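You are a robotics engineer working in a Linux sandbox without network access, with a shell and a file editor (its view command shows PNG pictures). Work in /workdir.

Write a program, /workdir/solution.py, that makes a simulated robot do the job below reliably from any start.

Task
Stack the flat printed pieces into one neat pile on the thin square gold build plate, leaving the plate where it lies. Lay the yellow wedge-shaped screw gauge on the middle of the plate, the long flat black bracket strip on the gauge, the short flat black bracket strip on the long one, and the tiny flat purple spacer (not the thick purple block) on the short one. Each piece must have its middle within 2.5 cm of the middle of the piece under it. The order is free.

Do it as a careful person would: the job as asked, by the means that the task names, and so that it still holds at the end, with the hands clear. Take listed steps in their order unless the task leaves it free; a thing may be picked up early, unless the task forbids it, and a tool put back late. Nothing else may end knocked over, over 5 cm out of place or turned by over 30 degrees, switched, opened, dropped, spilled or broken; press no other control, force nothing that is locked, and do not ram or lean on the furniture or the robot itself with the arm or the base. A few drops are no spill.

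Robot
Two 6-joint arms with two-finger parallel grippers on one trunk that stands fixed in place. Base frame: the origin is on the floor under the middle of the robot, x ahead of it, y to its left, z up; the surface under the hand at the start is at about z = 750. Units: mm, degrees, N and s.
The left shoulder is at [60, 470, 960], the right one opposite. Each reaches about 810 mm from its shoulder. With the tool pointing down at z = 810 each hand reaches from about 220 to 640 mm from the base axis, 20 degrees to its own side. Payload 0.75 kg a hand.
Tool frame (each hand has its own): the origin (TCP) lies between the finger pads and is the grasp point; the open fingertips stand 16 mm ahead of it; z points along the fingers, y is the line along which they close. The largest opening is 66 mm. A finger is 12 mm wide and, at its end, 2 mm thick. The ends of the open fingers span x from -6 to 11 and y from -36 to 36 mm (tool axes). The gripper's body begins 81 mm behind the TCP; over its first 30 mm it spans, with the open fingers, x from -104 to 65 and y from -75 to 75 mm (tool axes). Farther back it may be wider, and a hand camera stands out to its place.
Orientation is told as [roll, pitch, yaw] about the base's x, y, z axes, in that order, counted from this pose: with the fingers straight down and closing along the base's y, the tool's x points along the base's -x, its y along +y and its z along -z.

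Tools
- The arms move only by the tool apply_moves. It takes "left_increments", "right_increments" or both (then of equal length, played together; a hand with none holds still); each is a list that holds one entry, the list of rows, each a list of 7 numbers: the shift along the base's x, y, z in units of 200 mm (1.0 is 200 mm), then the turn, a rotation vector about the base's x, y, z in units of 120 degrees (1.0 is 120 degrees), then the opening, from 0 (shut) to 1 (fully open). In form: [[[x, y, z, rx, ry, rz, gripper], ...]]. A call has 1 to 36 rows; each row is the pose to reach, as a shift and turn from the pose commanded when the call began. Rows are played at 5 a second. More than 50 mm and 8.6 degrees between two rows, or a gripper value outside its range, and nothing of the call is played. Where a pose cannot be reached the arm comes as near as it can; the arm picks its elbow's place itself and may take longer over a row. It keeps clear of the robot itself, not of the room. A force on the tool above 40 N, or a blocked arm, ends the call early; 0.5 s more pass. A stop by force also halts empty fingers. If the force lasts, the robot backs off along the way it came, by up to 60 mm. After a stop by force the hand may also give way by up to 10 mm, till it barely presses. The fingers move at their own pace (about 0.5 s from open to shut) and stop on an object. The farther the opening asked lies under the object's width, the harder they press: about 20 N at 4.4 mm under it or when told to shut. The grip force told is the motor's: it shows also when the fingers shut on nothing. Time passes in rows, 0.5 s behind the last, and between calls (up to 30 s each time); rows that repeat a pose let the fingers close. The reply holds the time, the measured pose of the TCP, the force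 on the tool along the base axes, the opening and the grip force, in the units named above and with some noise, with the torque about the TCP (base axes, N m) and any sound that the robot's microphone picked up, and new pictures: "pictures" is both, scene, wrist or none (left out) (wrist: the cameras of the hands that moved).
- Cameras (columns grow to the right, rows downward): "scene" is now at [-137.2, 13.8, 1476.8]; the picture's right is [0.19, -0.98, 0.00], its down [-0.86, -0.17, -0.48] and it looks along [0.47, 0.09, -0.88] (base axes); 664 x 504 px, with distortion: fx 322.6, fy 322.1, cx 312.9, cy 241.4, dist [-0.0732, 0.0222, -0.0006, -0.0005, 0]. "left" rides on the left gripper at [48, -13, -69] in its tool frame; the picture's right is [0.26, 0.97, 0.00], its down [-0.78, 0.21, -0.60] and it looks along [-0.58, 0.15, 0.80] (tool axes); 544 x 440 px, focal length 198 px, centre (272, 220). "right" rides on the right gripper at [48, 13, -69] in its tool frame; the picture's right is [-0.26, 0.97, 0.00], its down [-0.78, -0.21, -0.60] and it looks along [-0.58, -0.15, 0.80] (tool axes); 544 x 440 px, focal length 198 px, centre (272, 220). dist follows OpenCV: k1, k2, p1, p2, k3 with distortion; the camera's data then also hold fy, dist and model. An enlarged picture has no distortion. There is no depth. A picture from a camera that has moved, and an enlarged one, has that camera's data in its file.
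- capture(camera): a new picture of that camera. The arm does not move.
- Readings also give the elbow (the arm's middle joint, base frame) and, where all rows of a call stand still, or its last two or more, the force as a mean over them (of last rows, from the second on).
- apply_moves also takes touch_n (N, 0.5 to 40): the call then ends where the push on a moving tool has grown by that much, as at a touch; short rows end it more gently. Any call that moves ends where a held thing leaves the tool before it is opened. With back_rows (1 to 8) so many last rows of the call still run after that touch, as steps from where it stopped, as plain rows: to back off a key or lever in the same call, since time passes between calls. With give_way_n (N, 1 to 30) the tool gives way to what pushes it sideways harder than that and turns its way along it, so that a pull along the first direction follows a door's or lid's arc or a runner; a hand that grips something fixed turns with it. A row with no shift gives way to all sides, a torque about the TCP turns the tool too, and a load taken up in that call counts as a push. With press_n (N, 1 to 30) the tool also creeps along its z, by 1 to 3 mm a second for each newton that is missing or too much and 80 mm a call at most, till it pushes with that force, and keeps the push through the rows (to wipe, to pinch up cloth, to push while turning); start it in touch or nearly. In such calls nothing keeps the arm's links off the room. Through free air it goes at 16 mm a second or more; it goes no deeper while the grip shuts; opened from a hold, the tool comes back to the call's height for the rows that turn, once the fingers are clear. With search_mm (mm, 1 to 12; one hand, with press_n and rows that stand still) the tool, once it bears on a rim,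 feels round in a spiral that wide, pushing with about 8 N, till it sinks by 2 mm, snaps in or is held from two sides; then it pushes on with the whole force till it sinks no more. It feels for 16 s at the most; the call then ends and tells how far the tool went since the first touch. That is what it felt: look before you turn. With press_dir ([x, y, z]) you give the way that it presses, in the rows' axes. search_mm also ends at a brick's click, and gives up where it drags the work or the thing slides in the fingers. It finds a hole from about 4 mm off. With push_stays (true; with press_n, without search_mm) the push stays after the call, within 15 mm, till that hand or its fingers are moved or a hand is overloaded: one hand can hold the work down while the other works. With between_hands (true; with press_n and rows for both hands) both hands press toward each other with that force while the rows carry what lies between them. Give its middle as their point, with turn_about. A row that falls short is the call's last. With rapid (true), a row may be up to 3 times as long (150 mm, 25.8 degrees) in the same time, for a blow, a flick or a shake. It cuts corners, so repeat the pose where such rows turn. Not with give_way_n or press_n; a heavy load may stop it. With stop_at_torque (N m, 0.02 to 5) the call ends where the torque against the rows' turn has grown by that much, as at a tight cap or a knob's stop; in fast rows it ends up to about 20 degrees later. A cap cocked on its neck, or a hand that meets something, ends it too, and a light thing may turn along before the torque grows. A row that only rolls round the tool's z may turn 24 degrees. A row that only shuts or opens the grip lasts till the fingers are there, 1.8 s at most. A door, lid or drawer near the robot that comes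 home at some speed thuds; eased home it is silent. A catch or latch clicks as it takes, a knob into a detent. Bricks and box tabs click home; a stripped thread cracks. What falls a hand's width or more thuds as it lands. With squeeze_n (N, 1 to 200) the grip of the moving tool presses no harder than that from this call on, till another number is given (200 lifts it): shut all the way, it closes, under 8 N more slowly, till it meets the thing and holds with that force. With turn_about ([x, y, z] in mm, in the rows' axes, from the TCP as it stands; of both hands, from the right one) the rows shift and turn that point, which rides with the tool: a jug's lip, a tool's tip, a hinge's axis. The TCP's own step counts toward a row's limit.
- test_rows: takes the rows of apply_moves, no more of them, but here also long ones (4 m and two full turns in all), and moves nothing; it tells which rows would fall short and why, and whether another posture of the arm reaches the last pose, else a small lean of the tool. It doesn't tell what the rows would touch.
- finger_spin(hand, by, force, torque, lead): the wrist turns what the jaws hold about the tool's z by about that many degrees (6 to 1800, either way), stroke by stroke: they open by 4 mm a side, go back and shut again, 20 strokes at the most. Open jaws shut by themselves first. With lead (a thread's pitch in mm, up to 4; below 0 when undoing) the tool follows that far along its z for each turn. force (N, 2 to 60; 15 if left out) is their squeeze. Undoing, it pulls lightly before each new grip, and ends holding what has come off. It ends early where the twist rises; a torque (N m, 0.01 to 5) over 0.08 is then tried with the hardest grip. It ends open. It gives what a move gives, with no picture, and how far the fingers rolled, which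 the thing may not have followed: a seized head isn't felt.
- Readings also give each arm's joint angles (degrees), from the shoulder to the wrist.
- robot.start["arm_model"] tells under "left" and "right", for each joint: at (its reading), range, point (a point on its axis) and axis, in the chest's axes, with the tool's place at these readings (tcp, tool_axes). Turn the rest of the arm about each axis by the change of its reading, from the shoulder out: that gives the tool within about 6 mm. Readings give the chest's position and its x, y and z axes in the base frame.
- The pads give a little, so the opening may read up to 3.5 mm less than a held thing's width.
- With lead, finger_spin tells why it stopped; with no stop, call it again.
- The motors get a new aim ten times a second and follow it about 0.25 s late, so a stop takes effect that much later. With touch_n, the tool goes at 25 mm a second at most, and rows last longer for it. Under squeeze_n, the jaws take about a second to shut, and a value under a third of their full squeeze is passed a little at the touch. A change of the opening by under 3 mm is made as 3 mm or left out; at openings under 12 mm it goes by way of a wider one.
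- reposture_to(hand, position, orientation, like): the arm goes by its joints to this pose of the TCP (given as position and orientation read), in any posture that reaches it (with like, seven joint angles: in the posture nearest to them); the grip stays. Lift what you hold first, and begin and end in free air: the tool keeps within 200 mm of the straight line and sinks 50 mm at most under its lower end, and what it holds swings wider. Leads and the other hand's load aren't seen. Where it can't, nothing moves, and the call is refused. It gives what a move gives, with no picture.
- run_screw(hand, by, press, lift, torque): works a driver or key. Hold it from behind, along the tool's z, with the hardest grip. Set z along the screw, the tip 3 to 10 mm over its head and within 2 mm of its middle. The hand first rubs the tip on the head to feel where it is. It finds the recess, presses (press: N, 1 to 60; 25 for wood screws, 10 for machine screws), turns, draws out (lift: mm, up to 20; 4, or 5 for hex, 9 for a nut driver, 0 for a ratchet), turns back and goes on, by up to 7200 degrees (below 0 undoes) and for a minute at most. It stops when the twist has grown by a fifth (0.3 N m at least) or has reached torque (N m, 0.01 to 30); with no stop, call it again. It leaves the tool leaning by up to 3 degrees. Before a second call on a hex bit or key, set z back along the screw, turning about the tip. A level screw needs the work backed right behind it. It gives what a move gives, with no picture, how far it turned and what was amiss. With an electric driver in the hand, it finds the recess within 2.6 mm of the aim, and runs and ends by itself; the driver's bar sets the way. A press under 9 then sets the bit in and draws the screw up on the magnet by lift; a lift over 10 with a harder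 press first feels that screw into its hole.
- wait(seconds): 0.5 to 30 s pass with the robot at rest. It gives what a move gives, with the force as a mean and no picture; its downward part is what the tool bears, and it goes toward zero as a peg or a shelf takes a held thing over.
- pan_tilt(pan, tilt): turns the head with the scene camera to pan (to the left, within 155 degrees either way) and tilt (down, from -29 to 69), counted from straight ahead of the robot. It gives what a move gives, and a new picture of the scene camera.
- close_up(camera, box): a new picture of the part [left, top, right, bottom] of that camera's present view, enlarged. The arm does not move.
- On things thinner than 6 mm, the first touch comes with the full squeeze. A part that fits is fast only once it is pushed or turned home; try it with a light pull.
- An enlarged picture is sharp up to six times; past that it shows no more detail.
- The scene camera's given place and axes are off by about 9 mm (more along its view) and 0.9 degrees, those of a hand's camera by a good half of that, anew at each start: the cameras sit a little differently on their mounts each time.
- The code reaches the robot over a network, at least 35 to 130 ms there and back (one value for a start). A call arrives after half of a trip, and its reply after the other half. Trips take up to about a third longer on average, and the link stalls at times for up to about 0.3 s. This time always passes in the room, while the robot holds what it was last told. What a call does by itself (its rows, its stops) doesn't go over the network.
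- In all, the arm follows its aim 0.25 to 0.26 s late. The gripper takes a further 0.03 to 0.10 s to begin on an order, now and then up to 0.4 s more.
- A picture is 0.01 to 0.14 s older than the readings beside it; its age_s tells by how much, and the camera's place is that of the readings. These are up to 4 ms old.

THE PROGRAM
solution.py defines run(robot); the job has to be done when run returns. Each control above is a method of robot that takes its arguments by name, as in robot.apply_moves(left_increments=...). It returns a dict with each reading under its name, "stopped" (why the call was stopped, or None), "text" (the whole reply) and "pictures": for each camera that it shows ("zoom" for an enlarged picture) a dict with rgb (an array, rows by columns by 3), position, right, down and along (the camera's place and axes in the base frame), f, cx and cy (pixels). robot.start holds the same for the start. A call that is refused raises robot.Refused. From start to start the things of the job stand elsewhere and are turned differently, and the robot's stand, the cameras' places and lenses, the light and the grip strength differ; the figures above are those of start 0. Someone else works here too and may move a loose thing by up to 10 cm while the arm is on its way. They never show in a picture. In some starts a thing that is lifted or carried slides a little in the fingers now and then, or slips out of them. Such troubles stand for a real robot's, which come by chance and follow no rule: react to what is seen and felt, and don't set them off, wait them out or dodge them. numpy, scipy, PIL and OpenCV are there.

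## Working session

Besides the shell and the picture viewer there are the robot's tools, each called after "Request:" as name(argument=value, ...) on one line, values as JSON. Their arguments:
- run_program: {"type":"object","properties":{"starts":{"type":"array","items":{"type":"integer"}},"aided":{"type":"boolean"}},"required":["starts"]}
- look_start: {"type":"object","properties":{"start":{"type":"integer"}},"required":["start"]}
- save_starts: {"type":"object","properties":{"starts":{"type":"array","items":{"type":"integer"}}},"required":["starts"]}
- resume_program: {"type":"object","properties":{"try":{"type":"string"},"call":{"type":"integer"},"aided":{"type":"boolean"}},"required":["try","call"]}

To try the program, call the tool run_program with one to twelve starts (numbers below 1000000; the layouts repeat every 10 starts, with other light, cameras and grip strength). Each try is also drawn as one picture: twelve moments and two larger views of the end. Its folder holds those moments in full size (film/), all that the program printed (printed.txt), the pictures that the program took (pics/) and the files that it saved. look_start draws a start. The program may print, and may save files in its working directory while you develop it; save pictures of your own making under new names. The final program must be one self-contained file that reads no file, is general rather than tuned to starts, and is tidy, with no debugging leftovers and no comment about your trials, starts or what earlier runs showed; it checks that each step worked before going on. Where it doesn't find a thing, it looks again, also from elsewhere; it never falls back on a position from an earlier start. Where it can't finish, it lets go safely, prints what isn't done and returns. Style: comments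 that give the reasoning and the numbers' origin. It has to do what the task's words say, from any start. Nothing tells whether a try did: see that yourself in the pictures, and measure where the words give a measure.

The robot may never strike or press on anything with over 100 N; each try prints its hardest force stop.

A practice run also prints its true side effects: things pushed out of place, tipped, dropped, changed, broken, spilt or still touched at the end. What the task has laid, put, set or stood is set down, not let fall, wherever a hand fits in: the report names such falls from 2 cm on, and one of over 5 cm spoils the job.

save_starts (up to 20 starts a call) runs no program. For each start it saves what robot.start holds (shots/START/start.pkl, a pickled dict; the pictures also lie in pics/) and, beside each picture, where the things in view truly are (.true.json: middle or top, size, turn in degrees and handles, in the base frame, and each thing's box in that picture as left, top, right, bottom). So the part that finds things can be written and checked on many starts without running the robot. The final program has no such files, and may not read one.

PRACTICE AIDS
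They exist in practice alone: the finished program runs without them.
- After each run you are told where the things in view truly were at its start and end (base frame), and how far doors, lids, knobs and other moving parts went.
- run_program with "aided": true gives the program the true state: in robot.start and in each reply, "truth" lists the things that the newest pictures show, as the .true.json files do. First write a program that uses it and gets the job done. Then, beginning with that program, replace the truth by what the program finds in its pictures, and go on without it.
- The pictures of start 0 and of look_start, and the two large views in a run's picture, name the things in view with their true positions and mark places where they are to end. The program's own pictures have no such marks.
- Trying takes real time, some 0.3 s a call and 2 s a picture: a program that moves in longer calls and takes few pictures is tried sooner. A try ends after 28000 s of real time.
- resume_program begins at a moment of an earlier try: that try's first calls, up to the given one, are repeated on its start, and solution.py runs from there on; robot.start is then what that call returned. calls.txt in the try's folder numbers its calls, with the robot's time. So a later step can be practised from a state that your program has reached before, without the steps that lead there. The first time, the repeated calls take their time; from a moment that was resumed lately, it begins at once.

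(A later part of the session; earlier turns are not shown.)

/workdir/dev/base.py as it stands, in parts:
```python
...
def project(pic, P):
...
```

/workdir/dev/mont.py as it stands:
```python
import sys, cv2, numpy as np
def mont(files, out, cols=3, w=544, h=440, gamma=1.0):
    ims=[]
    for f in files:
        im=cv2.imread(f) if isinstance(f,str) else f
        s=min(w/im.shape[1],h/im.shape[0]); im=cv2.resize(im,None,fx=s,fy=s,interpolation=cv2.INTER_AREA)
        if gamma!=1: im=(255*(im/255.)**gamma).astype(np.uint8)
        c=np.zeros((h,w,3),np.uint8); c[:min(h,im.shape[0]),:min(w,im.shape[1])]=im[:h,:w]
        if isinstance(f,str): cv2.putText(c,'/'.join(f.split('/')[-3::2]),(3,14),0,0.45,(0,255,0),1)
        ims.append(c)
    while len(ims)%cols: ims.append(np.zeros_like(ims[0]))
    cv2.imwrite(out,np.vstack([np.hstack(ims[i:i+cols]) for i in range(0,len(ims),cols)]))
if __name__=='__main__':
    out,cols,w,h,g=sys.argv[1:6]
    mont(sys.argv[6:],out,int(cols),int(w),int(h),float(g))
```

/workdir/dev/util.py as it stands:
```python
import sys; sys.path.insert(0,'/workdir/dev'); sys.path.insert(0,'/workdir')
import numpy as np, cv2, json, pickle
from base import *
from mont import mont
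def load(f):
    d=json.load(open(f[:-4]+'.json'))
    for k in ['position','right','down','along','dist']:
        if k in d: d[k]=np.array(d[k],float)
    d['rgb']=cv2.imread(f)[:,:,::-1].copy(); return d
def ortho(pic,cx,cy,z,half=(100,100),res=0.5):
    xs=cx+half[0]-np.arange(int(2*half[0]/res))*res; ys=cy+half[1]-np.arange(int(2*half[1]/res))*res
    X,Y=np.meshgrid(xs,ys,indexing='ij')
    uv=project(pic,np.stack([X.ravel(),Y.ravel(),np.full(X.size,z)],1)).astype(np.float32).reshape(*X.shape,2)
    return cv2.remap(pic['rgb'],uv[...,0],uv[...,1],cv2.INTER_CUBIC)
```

Request:
run_program(starts=[1,4,6,8], aided=true)

```text
start 1: the program ran to its end; ended at 115 s after 75 calls; force stops 0; side effects: none; picture: runs/003_start1/film.png
truly, at the start (base frame, mm): screw gauge middle [362.0, 145.0, 751.0], turned -90.0 degrees; gold build plate middle [321.0, -62.0, 751.0], turned 88.0 degrees; long flat bracket middle [402.0, -170.0, 751.0], turned 0.0 degrees; short flat bracket middle [420.0, 136.0, 751.0], turned 0.0 degrees; purple spacer middle [357.0, -315.0, 753.0], turned -158.0 degrees; kitchen scale tare button middle [511.0, -308.0, 769.0], slid to -0.0 (shut 0.0, open 2.0); sanding block middle [520.0, 70.0, 765.0], turned -86.0 degrees; sponge middle [520.0, -80.0, 766.0]; kitchen scale middle [595.0, -250.0, 759.0], turned -88.0 degrees; brass brush middle [547.0, 220.0, 756.0], turned -5.0 degrees; pliers middle [487.0, -471.0, 758.0], turned -86.0 degrees; filament end middle [609.0, 145.0, 752.0], turned -96.0 degrees; press handle middle [621.0, -470.0, 954.0], slid to -0.0 (shut 0.0, open 58.0); iron's lead middle [669.0, -426.0, 972.0]; short hex key middle [663.0, 118.0, 751.0], turned -102.0 degrees; lid middle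 [750.0, -230.0, 913.0], turned -90.0 degrees
truly, at the end (base frame, mm): screw gauge middle [325.0, 192.0, 751.0], turned -88.0 degrees; gold build plate middle [321.0, -62.0, 751.0], turned 88.0 degrees; long flat bracket middle [402.0, -170.0, 751.0], turned 0.0 degrees; short flat bracket middle [420.0, 136.0, 751.0], turned 0.0 degrees; purple spacer middle [357.0, -315.0, 753.0], turned -158.0 degrees; pliers middle [487.0, -471.0, 758.0], turned -86.0 degrees; kitchen scale tare button middle [511.0, -308.0, 769.0], slid to -0.0 (shut 0.0, open 2.0); press handle middle [621.0, -470.0, 954.0], slid to -0.0 (shut 0.0, open 58.0); iron's lead middle [669.0, -426.0, 972.0]; brass brush middle [547.0, 220.0, 756.0], turned -5.0 degrees; printed block middle [550.0, -610.0, 760.0], turned -90.0 degrees; kitchen scale middle [595.0, -250.0, 759.0], turned -88.0 degrees; insert press switch middle [672.0, -511.0, 792.0], turned to -12.0 degrees (shut -12.0, open 12.0); glue stick middle [495.0, -740.0, 798.0], turned -90.0 degrees
truly, parts that move: kitchen scale tare button slides from 0 (shut) to 2 (open) mm: -0 at the start, -0 to -0 on the way, -0 at the end; press handle slides from 0 (shut) to 58 (open) mm: -0 at the start, -0 to -0 on the way, -0 at the end; insert press switch turns from -12 (shut) to 12 (open) degrees: -12 at the start, -12 to -12 on the way, -12 at the end; large brass insert slides from 0 (shut) to 6 (open) mm: 0 at the start, 0 to 0 on the way, 0 at the end
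.4] pos [339.5, -78.5, 896.1] ori [0.8, 0.0, 65.9] F [-11.8, -16.2, -2.3] w 46.4 0.0 j [54.2, 29.1, 0.0, 79.8, 0.8, 71.2, -12.0] stop None t 86.4
cal right cmd [ 380.1 -141.4  876.7] pos [379.9, -142.0, 865.1] ori [1.4, -13.4, 67.1] F [13.2, 14.3, -3.1] w 46.4 0.0 j [42.7, 21.0, 0.0, 101.0, 9.3, 46.7, -30.3] stop None t 88.0
cal right cmd [ 308.7 -114.8  869.2] pos [309.9, -118.0, 870.9] ori [0.4, -0.5, 12.2] F [-10.3, -14.7, -1.9] w 46.4 0.0 j [54.7, 21.9, 0.0, 97.1, -0.1, 60.4, 42.5] stop None t 90.5
cal right cmd [ 289.9 -102.8  924.5] pos [289.3, -105.2, 911.3] ori [-1.3, 1.0, 10.7] F [-0.3, -2.6, -9.5] w 46.4 0.0 j [57.9, 19.8, 0.0, 91.9, -0.1, 69.9, 47.2] stop None t 91.9
cal right cmd [352.  -92.1 889.8] pos [351.1, -90.5, 896.3] ori [0.5, -15.4, 24.8] F [1.8, 3.3, 7.6] w 46.4 0.1 j [55.6, 20.6, 0.0, 95.3, -9.5, 50.9, 35.8] stop None t 93.5
cal right cmd [ 294.4 -151.3  920.1] pos [294.1, -149.8, 912.9] ori [-1.2, -0.6, -17.9] F [8.5, 15.0, -3.3] w 46.4 0.1 j [54.3, 13.4, 0.0, 101.3, -0.9, 66.2, 72.5] stop None t 95.8
cal right cmd [364.9 -77.9 855.2] pos [362.3, -81.7, 857.8] ori [0.0, -14.9, 23.9] F [-9.6, -13.6, 1.7] w 46.4 0.1 j [55.2, 26.7, 0.0, 93.3, -10.4, 47.7, 37.4] stop None t 98.0
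cal right cmd [287.8 -81.7 905.3] pos [288.7, -84.7, 889.9] ori [0.6, 2.0, 56.0] F [-0.5, -1.1, -9.9] w 46.4 0.1 j [59.0, 24.6, 0.0, 88.6, 0.7, 68.8, 2.7] stop None t 100.0
cal right cmd [ 327.6 -241.9  895.9] pos [328.1, -240.6, 891.2] ori [0.2, 0.9, 25.4] F [12.4, 12.0, -2.3] w 46.4 0.1 j [40.3, 8.0, 0.0, 113.8, 0.6, 59.1, 14.6] stop None t 101.9
cal right cmd [ 374.2 -101.2  900.2] pos [372.8, -105.3, 900.6] ori [-0.4, -15.8, -40.6] F [-11.3, -16.3, -1.6] w 46.4 0.0 j [55.8, 29.9, 0.0, 79.0, -16.3, 73.9, 101.4] stop None t 104.7
long flat bracket right cmd [ 402. -170.  880.] pos [400.4, -169.2, 868.7] ori [-1.1, 0.6, -0.1] F [16.6, 14.2, -2.3] w 39.4 0.1 j [41.6, 27.0, 0.0, 89.1, -0.4, 65.2, 41.9] stop None t 106.9
long flat bracket right cmd [ 402. -170.  800.] pos [402.9, -167.5, 806.9] ori [0.3, -0.9, 0.0] F [2.1, 2.9, 5.4] w 39.4 0.0 j [41.6, 32.3, 0.0, 93.4, -0.4, 53.4, 41.8] stop None t 108.2
purple spacer right cmd [ 357. -315.  880.] pos [355.9, -314.4, 876.6] ori [0.4, 0.9, 22.2] F [14.1, 7.7, -1.9] w 39.4 0.1 j [27.5, 6.6, 0.0, 119.0, 0.6, 55.3, 4.9] stop None t 111.2
purple spacer right cmd [ 357. -315.  800.] pos [358.5, -313.0, 807.3] ori [0.6, -0.7, 22.1] F [3.4, 0.9, 5.5] w 39.4 0.1 j [27.4, 15.5, 0.0, 123.4, 0.8, 40.3, 4.7] stop None t 112.5

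start 4: the program ran to its end; ended at 131 s after 75 calls; force stops 0; side effects: none; picture: runs/003_start4/film.png
truly, at the start (base frame, mm): screw gauge middle [373.0, 157.0, 751.0], turned -90.0 degrees; gold build plate middle [294.0, -44.0, 751.0], turned 160.0 degrees; long flat bracket middle [365.0, -259.0, 751.0], turned 0.0 degrees; short flat bracket middle [421.0, 197.0, 751.0], turned 0.0 degrees; purple spacer middle [286.0, -207.0, 753.0], turned 53.0 degrees; sanding block middle [520.0, 170.0, 765.0], turned -86.0 degrees; kitchen scale tare button middle [511.0, -208.0, 769.0], slid to -0.0 (shut 0.0, open 2.0); sponge middle [520.0, 20.0, 766.0]; pliers middle [487.0, -372.0, 758.0], turned -86.0 degrees; brass brush middle [547.0, 320.0, 756.0], turned -5.0 degrees; press handle middle [621.0, -370.0, 954.0], slid to -0.0 (shut 0.0, open 58.0); filament end middle [609.0, 244.0, 752.0], turned -96.0 degrees; kitchen scale middle [595.0, -150.0, 759.0], turned -88.0 degrees; iron's lead middle [669.0, -326.0, 972.0]; lab beaker middle [670.0, 90.0, 797.0], turned -90.0 degrees; short hex key middle [663.0, 218.0, 751.0], turned -102.0 degrees
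truly, at the end (base frame, mm): screw gauge middle [373.0, 157.0, 751.0], turned -90.0 degrees; gold build plate middle [294.0, -44.0, 751.0], turned 160.0 degrees; long flat bracket middle [365.0, -259.0, 751.0], turned 0.0 degrees; short flat bracket middle [421.0, 197.0, 751.0], turned 0.0 degrees; purple spacer middle [286.0, -207.0, 753.0], turned 53.0 degrees; pliers middle [487.0, -372.0, 758.0], turned -86.0 degrees; press handle middle [621.0, -370.0, 954.0], slid to -0.0 (shut 0.0, open 58.0); printed block middle [550.0, -510.0, 760.0], turned -90.0 degrees; kitchen scale tare button middle [511.0, -208.0, 769.0], slid to -0.0 (shut 0.0, open 2.0); brass brush middle [547.0, 320.0, 756.0], turned -5.0 degrees; glue stick middle [495.0, -640.0, 798.0], turned -90.0 degrees; iron's lead middle [669.0, -326.0, 972.0]; printed block middle [550.0, -590.0, 760.0], turned -90.0 degrees; sanding block middle [520.0, 170.0, 765.0], turned -86.0 degrees; insert press switch middle [672.0, -411.0, 792.0], turned to -12.0 degrees (shut -12.0, open 12.0); filament end middle [609.0, 244.0, 752.0], turned -96.0 degrees
truly, parts that move: kitchen scale tare button slides from 0 (shut) to 2 (open) mm: -0 at the start, -0 to -0 on the way, -0 at the end; press handle slides from 0 (shut) to 58 (open) mm: -0 at the start, -0 to -0 on the way, -0 at the end; insert press switch turns from -12 (shut) to 12 (open) degrees: -12 at the start, -12 to -12 on the way, -12 at the end; large brass insert slides from 0 (shut) to 6 (open) mm: 0 at the start, 0 to 0 on the way, 0 at the end
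9  855.7] pos [275.4, -186.3, 863.2] ori [0.7, -15.5, 22.8] F [0.0, -1.2, 6.3] w 46.8 0.0 j [57.4, 4.8, 0.0, 126.5, -13.8, 36.2, 44.7] stop None t 93.6
cal right cmd [333.3 -96.9 875.2] pos [330.7, -98.9, 878.5] ori [0.7, -0.1, 57.3] F [-10.0, -11.7, -0.8] w 46.8 0.1 j [53.6, 26.3, 0.0, 88.2, 0.8, 65.5, -4.1] stop None t 95.6
cal right cmd [ 342.7 -121.7  857.4] pos [341.1, -122.9, 856.9] ori [-0.5, -0.9, -47.3] F [5.1, 6.3, 2.3] w 46.8 0.0 j [51.4, 26.3, 0.0, 92.7, -0.9, 61.6, 99.0] stop None t 99.6
cal right cmd [348.6 -41.7 860.4] pos [347.5, -44.6, 862.0] ori [0.3, -0.4, 9.8] F [-10.3, -17.6, -0.3] w 46.8 0.2 j [56.0, 37.3, 0.0, 72.3, -0.1, 69.9, 46.2] stop None t 102.2
cal right cmd [ 320.  -155.   851.8] pos [317.0, -157.7, 842.4] ori [-1.6, -0.7, -38.7] F [9.6, 12.2, -5.3] w 46.8 0.0 j [50.9, 21.7, 0.0, 103.9, -0.9, 56.0, 90.1] stop None t 104.5
cal right cmd [319.1 -49.9 908.3] pos [318.7, -53.9, 909.7] ori [0.3, -14.7, 24.7] F [-6.5, -11.8, 0.1] w 46.8 0.0 j [61.6, 22.4, 0.0, 89.5, -10.3, 56.6, 41.7] stop None t 107.3
cal right cmd [ 265.7 -136.   880.4] pos [264.1, -137.7, 873.9] ori [1.5, -14.0, 76.8] F [8.7, 13.2, -4.3] w 46.8 0.1 j [55.1, 9.1, 0.0, 117.6, 9.9, 41.3, -28.7] stop None t 109.7
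cal right cmd [ 346.7 -153.9  927.5] pos [345.0, -154.8, 930.2] ori [0.1, -1.1, -44.6] F [-9.7, -9.6, -1.3] w 46.8 0.0 j [48.4, 16.5, 0.0, 93.2, -1.2, 70.3, 93.3] stop None t 114.1
cal right cmd [277.1 -36.  876.5] pos [277.0, -38.9, 880.3] ori [0.5, -15.2, 35.2] F [-3.1, -7.9, 3.3] w 46.8 0.1 j [66.3, 22.8, 0.0, 95.0, -9.7, 49.3, 36.5] stop None t 117.3
cal right cmd [283.1 -36.7 922. ] pos [281.5, -38.0, 924.2] ori [0.3, -0.2, 27.0] F [-7.5, -13.5, -2.4] w 46.8 0.1 j [62.8, 28.0, 0.0, 76.1, 0.1, 75.6, 35.7] stop None t 118.8
long flat bracket right cmd [ 365. -259.  880.] pos [362.3, -259.6, 874.3] ori [-0.4, 0.8, 0.3] F [12.4, 9.3, -3.6] w 39.8 0.0 j [34.8, 12.3, 0.0, 111.4, 0.1, 57.2, 34.4] stop None t 121.2
long flat bracket right cmd [ 365. -259.  800.] pos [365.2, -257.9, 808.0] ori [0.5, -0.7, -0.1] F [1.6, 0.2, 6.3] w 39.8 0.0 j [34.7, 20.0, 0.0, 115.5, 0.1, 43.7, 34.7] stop None t 122.6
purple spacer right cmd [ 286. -207.  880.] pos [285.4, -209.8, 876.4] ori [0.9, 1.1, 52.7] F [4.7, 3.8, -6.6] w 39.8 0.1 j [48.6, 8.4, 0.0, 116.6, 1.0, 56.2, -4.6] stop None t 126.2
purple spacer right cmd [ 286. -207.  800.] pos [287.9, -207.1, 807.7] ori [0.8, -0.5, 52.7] F [1.6, 1.6, 7.4] w 39.8 0.1 j [48.6, 17.0, 0.0, 120.7, 1.3, 41.9, -5.0] stop None t 127.6

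start 6: the program ran to its end; ended at 126 s after 75 calls; force stops 0; side effects: none; picture: runs/003_start6/film.png
truly, at the start (base frame, mm): screw gauge middle [273.0, 230.0, 751.0], turned -90.0 degrees; gold build plate middle [329.0, -41.0, 751.0], turned 174.0 degrees; long flat bracket middle [347.0, -189.0, 751.0], turned 0.0 degrees; short flat bracket middle [424.0, 204.0, 751.0], turned 0.0 degrees; purple spacer middle [235.0, -204.0, 753.0], turned -89.0 degrees; sponge middle [520.0, -30.0, 766.0]; kitchen scale tare button middle [511.0, -258.0, 769.0], slid to -0.0 (shut 0.0, open 2.0); kitchen scale middle [595.0, -200.0, 759.0], turned -88.0 degrees; brass brush middle [547.0, 270.0, 756.0], turned -5.0 degrees; sanding block middle [520.0, 120.0, 765.0], turned -86.0 degrees; printed cup middle [690.0, -60.0, 785.0], turned -90.0 degrees; pliers middle [487.0, -421.0, 758.0], turned -86.0 degrees; lid middle [750.0, -180.0, 913.0], turned -90.0 degrees; press handle middle [621.0, -420.0, 954.0], slid to -0.0 (shut 0.0, open 58.0); iron's lead middle [669.0, -376.0, 972.0]; lab beaker middle [670.0, 40.0, 797.0], turned -90.0 degrees
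truly, at the end (base frame, mm): screw gauge middle [273.0, 230.0, 751.0], turned -90.0 degrees; gold build plate middle [329.0, -41.0, 751.0], turned 174.0 degrees; long flat bracket middle [347.0, -189.0, 751.0], turned 0.0 degrees; short flat bracket middle [424.0, 204.0, 751.0], turned 0.0 degrees; purple spacer middle [235.0, -204.0, 753.0], turned -89.0 degrees; pliers middle [487.0, -421.0, 758.0], turned -86.0 degrees; press handle middle [621.0, -420.0, 954.0], slid to -0.0 (shut 0.0, open 58.0); iron's lead middle [669.0, -376.0, 972.0]; brass brush middle [547.0, 270.0, 756.0], turned -5.0 degrees; printed block middle [550.0, -560.0, 760.0], turned -90.0 degrees; glue stick middle [495.0, -690.0, 798.0], turned -90.0 degrees; printed block middle [550.0, -640.0, 760.0], turned -90.0 degrees; sanding block middle [520.0, 120.0, 765.0], turned -86.0 degrees; kitchen scale middle [595.0, -200.0, 759.0], turned -88.0 degrees; insert press switch middle [672.0, -461.0, 792.0], turned to -12.0 degrees (shut -12.0, open 12.0); filament end middle [609.0, 195.0, 752.0], turned -96.0 degrees
truly, parts that move: kitchen scale tare button slides from 0 (shut) to 2 (open) mm: -0 at the start, -0 to -0 on the way, -0 at the end; press handle slides from 0 (shut) to 58 (open) mm: -0 at the start, -0 to -0 on the way, -0 at the end; large brass insert slides from 0 (shut) to 6 (open) mm: 0 at the start, 0 to 0 on the way, 0 at the end; insert press switch turns from -12 (shut) to 12 (open) degrees: -12 at the start, -12 to -12 on the way, -12 at the end
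73.4] ori [0.4, -1.1, -54.0] F [-8.0, -9.5, 0.5] w 45.8 0.1 j [51.2, 15.5, 0.0, 106.7, -1.4, 57.7, 105.9] stop None t 92.1
cal right cmd [ 376.6 -125.4  929.4] pos [374.5, -126.8, 934.7] ori [1.1, -0.3, 72.6] F [-12.4, -13.1, -4.0] w 45.8 0.0 j [47.0, 23.8, 0.0, 80.8, 1.1, 75.5, -25.9] stop None t 96.5
cal right cmd [ 316.1 -209.4  869.3] pos [314.4, -211.6, 866.9] ori [0.9, 1.3, 45.2] F [10.8, 11.1, -2.4] w 45.8 0.0 j [45.0, 12.4, 0.0, 112.9, 1.1, 56.0, -0.9] stop None t 98.3
cal right cmd [ 346.7 -176.7  903.3] pos [345.2, -179.1, 908.8] ori [0.3, -0.7, -40.7] F [-9.1, -11.7, -1.4] w 45.8 0.0 j [45.9, 14.8, 0.0, 100.1, -0.7, 64.8, 86.8] stop None t 101.8
cal right cmd [ 314.  -165.   908.7] pos [314.7, -167.5, 904.2] ori [-1.2, -0.2, -19.8] F [11.3, 13.4, -1.9] w 45.8 0.0 j [50.2, 14.0, 0.0, 102.3, -0.6, 64.8, 70.2] stop None t 103.4
cal right cmd [ 335.6 -113.4  875.8] pos [334.3, -118.8, 880.3] ori [0.1, -0.5, -11.7] F [-9.8, -12.0, 1.3] w 45.8 0.0 j [52.2, 23.7, 0.0, 92.2, -0.4, 63.9, 64.0] stop None t 104.8
cal right cmd [ 367.3 -153.5  926.3] pos [363.3, -156.1, 913.4] ori [-1.2, 1.0, 2.3] F [-1.8, 0.0, -8.8] w 45.8 0.2 j [46.1, 20.7, 0.0, 90.1, -0.2, 70.8, 43.8] stop None t 106.2
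cal right cmd [ 352.6 -207.4  867. ] pos [349.3, -208.3, 861.9] ori [-1.0, 0.1, -16.4] F [7.4, 7.2, -6.2] w 45.8 0.2 j [42.3, 17.0, 0.0, 107.1, -0.5, 56.8, 58.9] stop None t 107.9
cal right cmd [ 302.4 -200.2  883.3] pos [301.9, -202.1, 881.7] ori [0.2, -13.8, 30.8] F [10.0, 10.4, -2.8] w 45.8 0.1 j [50.4, 3.2, 0.0, 123.8, -6.8, 40.1, 24.2] stop None t 110.3
cal right cmd [ 301.7 -111.5  867. ] pos [300.5, -116.5, 872.8] ori [0.8, -0.4, 48.5] F [-8.9, -13.5, -0.4] w 45.8 0.1 j [55.4, 21.1, 0.0, 97.9, 0.9, 60.5, 6.4] stop None t 112.1
long flat bracket right cmd [ 347. -189.  880.] pos [345.4, -188.8, 874.9] ori [-0.6, 0.7, 0.5] F [11.0, 10.9, -4.5] w 39.7 0.1 j [44.5, 17.4, 0.0, 103.5, 0.2, 60.1, 43.9] stop None t 114.6
long flat bracket right cmd [ 347. -189.  800.] pos [346.8, -188.8, 810.0] ori [0.7, -0.6, 0.3] F [0.8, 3.4, 6.2] w 39.7 0.0 j [44.4, 23.8, 0.0, 108.1, 0.2, 47.2, 43.9] stop None t 116.0
purple spacer right cmd [ 235. -204.  880.] pos [236.3, -206.3, 880.3] ori [-0.2, -2.4, -88.8] F [9.1, 12.0, -4.1] w 39.7 0.1 j [57.0, 4.1, 0.0, 121.6, -1.4, 56.4, 146.5] stop None t 120.6
purple spacer right cmd [ 235. -204.  800.] pos [235.8, -204.6, 809.8] ori [0.6, -1.0, -88.9] F [1.6, 1.0, 7.3] w 39.7 0.1 j [57.1, 13.2, 0.0, 126.6, -1.6, 40.7, 147.2] stop None t 122.0

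start 8: the program ran to its end; ended at 123 s after 75 calls; force stops 0; side effects: none; picture: runs/003_start8/film.png
truly, at the start (base frame, mm): screw gauge middle [323.0, 152.0, 751.0], turned -90.0 degrees; gold build plate middle [462.0, -28.0, 751.0], turned -87.0 degrees; long flat bracket middle [500.0, -154.0, 751.0], turned 0.0 degrees; short flat bracket middle [538.0, 224.0, 751.0], turned 0.0 degrees; purple spacer middle [347.0, -344.0, 753.0], turned 152.0 degrees; sanding block middle [620.0, 120.0, 765.0], turned -86.0 degrees; sponge middle [620.0, -30.0, 766.0]; kitchen scale tare button middle [611.0, -258.0, 769.0], slid to -0.0 (shut 0.0, open 2.0); brass brush middle [647.0, 270.0, 756.0], turned -5.0 degrees
truly, at the end (base frame, mm): screw gauge middle [388.0, 138.0, 751.0], turned -104.0 degrees; gold build plate middle [462.0, -28.0, 751.0], turned -87.0 degrees; long flat bracket middle [500.0, -154.0, 751.0], turned 0.0 degrees; short flat bracket middle [538.0, 224.0, 751.0], turned 0.0 degrees; purple spacer middle [347.0, -344.0, 753.0], turned 152.0 degrees; pliers middle [587.0, -422.0, 758.0], turned -86.0 degrees; press handle middle [721.0, -420.0, 954.0], slid to -0.0 (shut 0.0, open 58.0)
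truly, parts that move: kitchen scale tare button slides from 0 (shut) to 2 (open) mm: -0 at the start, -0 to -0 on the way, -0 at the end; press handle slides from 0 (shut) to 58 (open) mm: -0 at the start, -0 to -0 on the way, -0 at the end; top grey drawer unit drawer slides from 0 (shut) to 455 (open) mm: 0 at the start, 0 to 0 on the way, 0 at the end; insert press switch turns from -12 (shut) to 12 (open) degrees: -12 at the start, -12 to -12 on the way, -12 at the end; large brass insert slides from 0 (shut) to 6 (open) mm: 0 at the start, 0 to 0 on the way, 0 at the end
1, -125.3, 840.0] ori [1.3, 1.6, 52.7] F [11.9, 11.7, -5.4] w 46.0 0.1 j [43.4, 37.5, 0.0, 76.5, 1.1, 67.8, -9.7] stop None t 91.4
cal right cmd [ 432.5 -122.1  899.2] pos [429.6, -123.9, 882.8] ori [2.2, -13.1, 66.3] F [16.2, 14.6, -1.9] w 46.0 0.0 j [40.1, 28.0, 0.0, 85.5, 9.3, 56.1, -31.0] stop None t 93.0
cal right cmd [ 433.7 -159.6  901. ] pos [430.0, -161.1, 903.2] ori [1.7, -0.1, 82.8] F [-15.6, -12.0, -1.6] w 46.0 0.0 j [39.3, 29.5, 0.0, 77.7, 1.3, 73.9, -43.9] stop None t 94.7
cal right cmd [ 521.1 -148.9  903.8] pos [516.3, -150.3, 903.6] ori [1.0, -14.5, 40.4] F [-17.2, -11.5, -1.2] w 46.0 0.1 j [34.1, 34.3, 0.0, 70.7, 3.0, 60.8, -7.7] stop None t 97.1
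cal right cmd [490.5 -96.4 850.2] pos [488.5, -99.7, 850.9] ori [0.3, 0.0, 10.4] F [-19.0, -16.4, -0.9] w 46.0 0.0 j [40.7, 51.0, 0.0, 49.0, 0.3, 79.9, 30.3] stop None t 99.1
cal right cmd [ 443.6 -114.6  917. ] pos [443.4, -116.2, 899.4] ori [-1.7, -15.4, -37.6] F [17.6, 18.7, -2.1] w 46.0 0.1 j [48.6, 37.4, 0.0, 66.1, -15.8, 77.6, 89.9] stop None t 101.5
cal right cmd [ 451.4 -225.5  894.8] pos [448.6, -227.4, 884.2] ori [1.2, -13.3, 38.4] F [13.0, 9.1, -3.7] w 46.0 0.0 j [30.7, 18.5, 0.0, 100.9, 3.9, 47.7, -10.2] stop None t 104.8
cal right cmd [468.1 -83.7 859. ] pos [465.5, -87.5, 859.3] ori [1.1, -15.0, 69.0] F [-16.3, -13.4, -0.2] w 46.0 0.1 j [40.5, 38.3, 0.0, 72.4, 9.6, 57.0, -33.1] stop None t 106.8
cal right cmd [ 456.5 -150.2  880.6] pos [450.0, -152.6, 860.2] ori [0.1, 2.3, 22.4] F [4.5, 3.0, -7.5] w 46.0 0.0 j [38.8, 37.2, 0.0, 72.9, 0.8, 72.1, 16.1] stop None t 109.2
cal right cmd [ 434.2 -116.   870.8] pos [431.3, -119.7, 867.7] ori [-0.3, -15.5, -34.2] F [-7.8, -12.0, -1.9] w 46.0 0.0 j [49.3, 35.7, 0.0, 75.6, -16.6, 68.1, 89.6] stop None t 111.8
long flat bracket right cmd [ 500. -154.  880.] pos [496.4, -155.5, 880.8] ori [0.3, 0.0, 0.0] F [-21.0, -15.5, -1.7] w 39.9 0.0 j [35.7, 41.8, 0.0, 60.5, 0.3, 77.6, 35.5] stop None t 114.1
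long flat bracket right cmd [ 500. -154.  800.] pos [498.0, -154.6, 806.1] ori [0.6, -0.4, 0.0] F [4.0, 3.4, 5.7] w 39.9 0.1 j [35.6, 47.1, 0.0, 65.4, 0.3, 66.9, 35.4] stop None t 115.5
purple spacer right cmd [ 347. -344.  880.] pos [344.0, -344.7, 878.7] ori [-0.6, 0.6, -27.5] F [14.2, 6.3, -3.4] w 39.9 0.1 j [23.8, 2.5, 0.0, 124.1, 0.1, 54.3, 51.2] stop None t 119.0
purple spacer right cmd [ 347. -344.  800.] pos [346.9, -344.1, 808.9] ori [0.8, -0.6, -27.8] F [3.6, 0.4, 7.7] w 39.9 0.1 j [23.7, 12.0, 0.0, 128.9, 0.1, 38.2, 51.3] stop None t 120.5
```

```bash
cd /workdir && cat >> dev/util.py <<'EOF'
def loadlog(d): return pickle.load(open(f'/workdir/runs/{d}/log.pkl','rb'))
def zooms(log, cam='scene'): return [r['pictures']['zoom'] for n,kw,r in log if n=='close_up' and kw['camera']==cam]
def mosaic(pics, x0,x1,y0,y1,z,res):
    out=None
    for p in pics:
        xs=np.arange(x1,x0,-res); ys=np.arange(y1,y0,-res)
        X,Y=np.meshgrid(xs,ys,indexing='ij')
        uv=project(p,np.stack([X.ravel(),Y.ravel(),np.full(X.size,z)],1)).astype(np.float32).reshape(*X.shape,2)
        im=cv2.remap(p['rgb'],uv[...,0],uv[...,1],cv2.INTER_CUBIC)
        h,w=p['rgb'].shape[:2]
        m=np.minimum(np.minimum(uv[...,0],w-1-uv[...,0]),np.minimum(uv[...,1],h-1-uv[...,1]))
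        if out is None: out=np.zeros_like(im); best=np.zeros(m.shape)
        s=m>best; out[s]=im[s]; best[s]=m[s]
    return out
EOF
ls runs/003_start1; python3 - <<'EOF'
import sys; sys.path.insert(0,'dev')
from util import *
ims=[]
for s in [1,4,6,8]:
    log=loadlog(f'003_start{s}')
    ims.append(mosaic(zooms(log),170,650,-460,460,751,1.0)[:,:,::-1].copy())
mont(ims,'dev/m.png',2,920,480)
EOF
```

```text
calls.txt
film
film.png
log.pkl
pics
printed.txt
solution.py
```

View /workdir/dev/m.png

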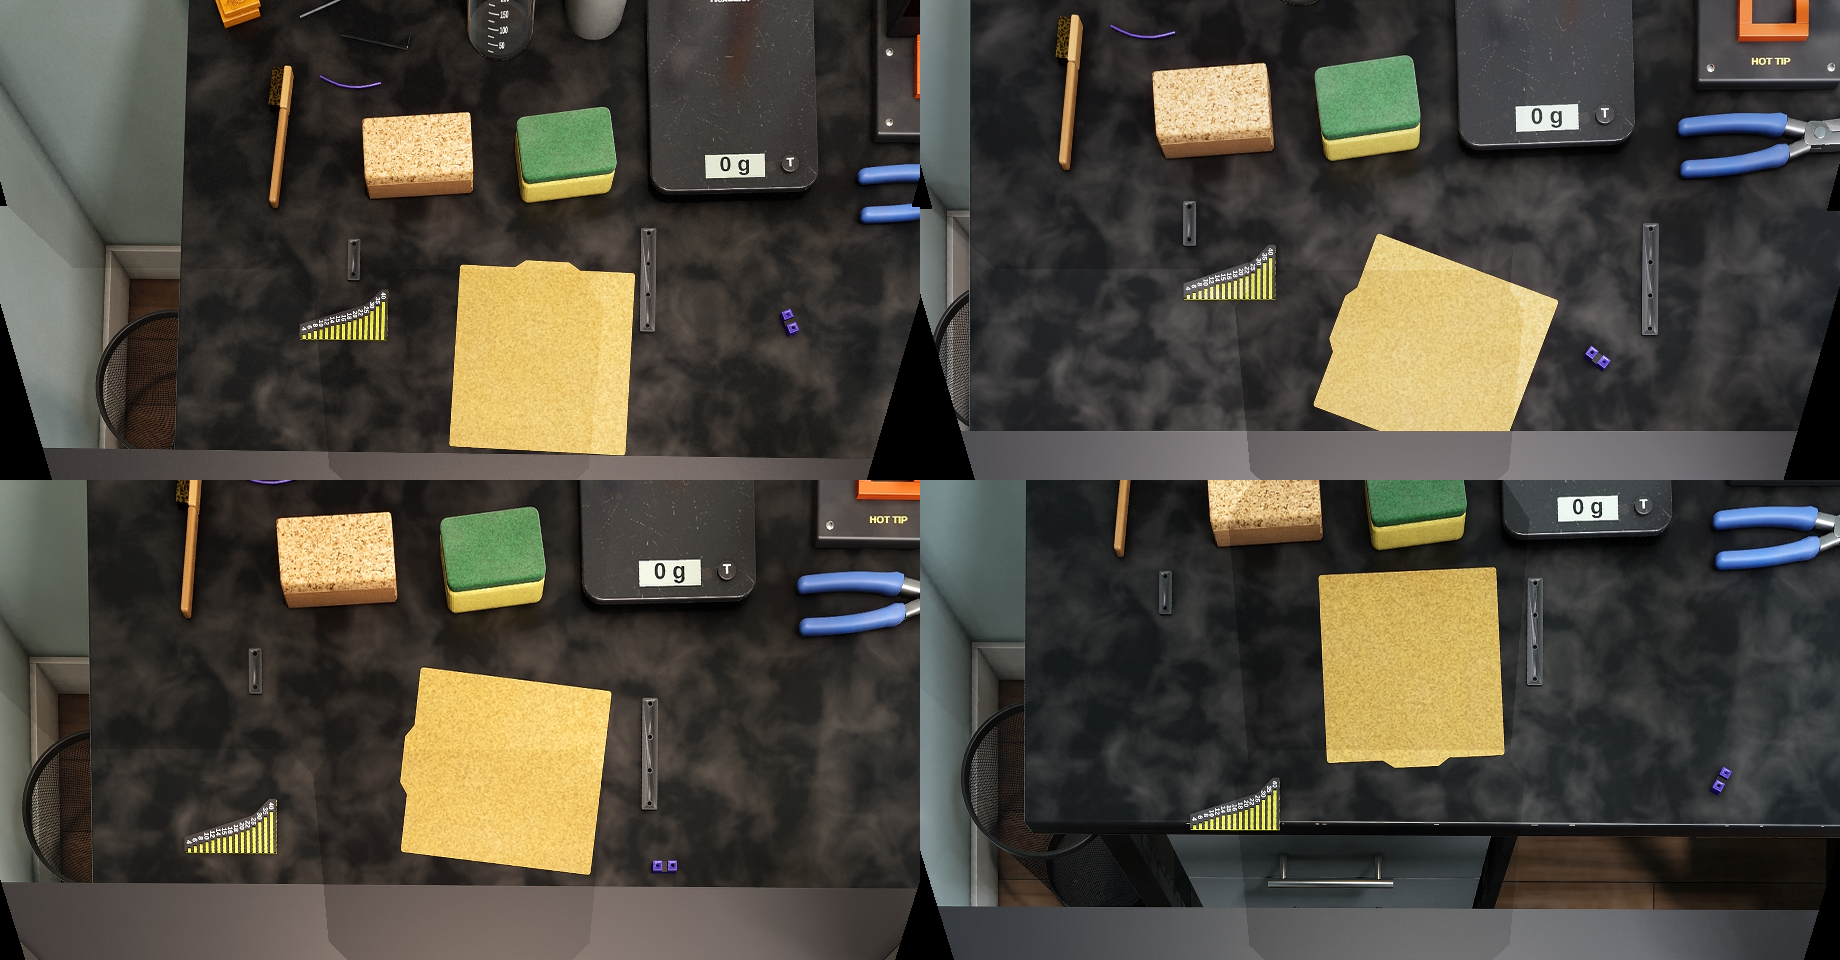

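```bash
cd /workdir && python3 - <<'EOF'
import sys; sys.path.insert(0,'dev')
from util import *
P='runs/002_start0/pics/'
def grid(o,half,res,step=10):
    o=o[:,:,::-1].copy(); o=(255*(o/255.)**0.7).astype(np.uint8)
    for v in np.arange(-200,201,step):
        r=int(round((half[0]-v)/res)); c=int(round((half[1]-v)/res))
        if 0<=r<o.shape[0]: cv2.line(o,(0,r),(8,r),(0,255,0),1); cv2.putText(o,str(v),(10,r+4),0,0.35,(0,255,0),1)
        if 0<=c<o.shape[1]: cv2.line(o,(c,0),(c,8),(0,255,0),1); cv2.putText(o,str(v),(c-8,20),0,0.35,(0,255,0),1)
    return o
a=grid(ortho(load(P+'001_zoom.png'),266,208,753,(36,55),0.125),(36,55),0.125)
b=grid(ortho(load(P+'004_zoom.png'),258,-288,757,(22,22),0.08),(22,22),0.08,5)
log=loadlog('003_start4')
zs=zooms(log,'left'); zr=zooms(log,'right')
mont([a,b],'dev/m.png',2,880,576)
mont([z['rgb'][:,:,::-1].copy() for z in zs[1:4]+zr[1:4]+zs[4:]+zr[5:]],'dev/m2.png',3,544,440,0.7)
EOF
```

```text
(no output)
```

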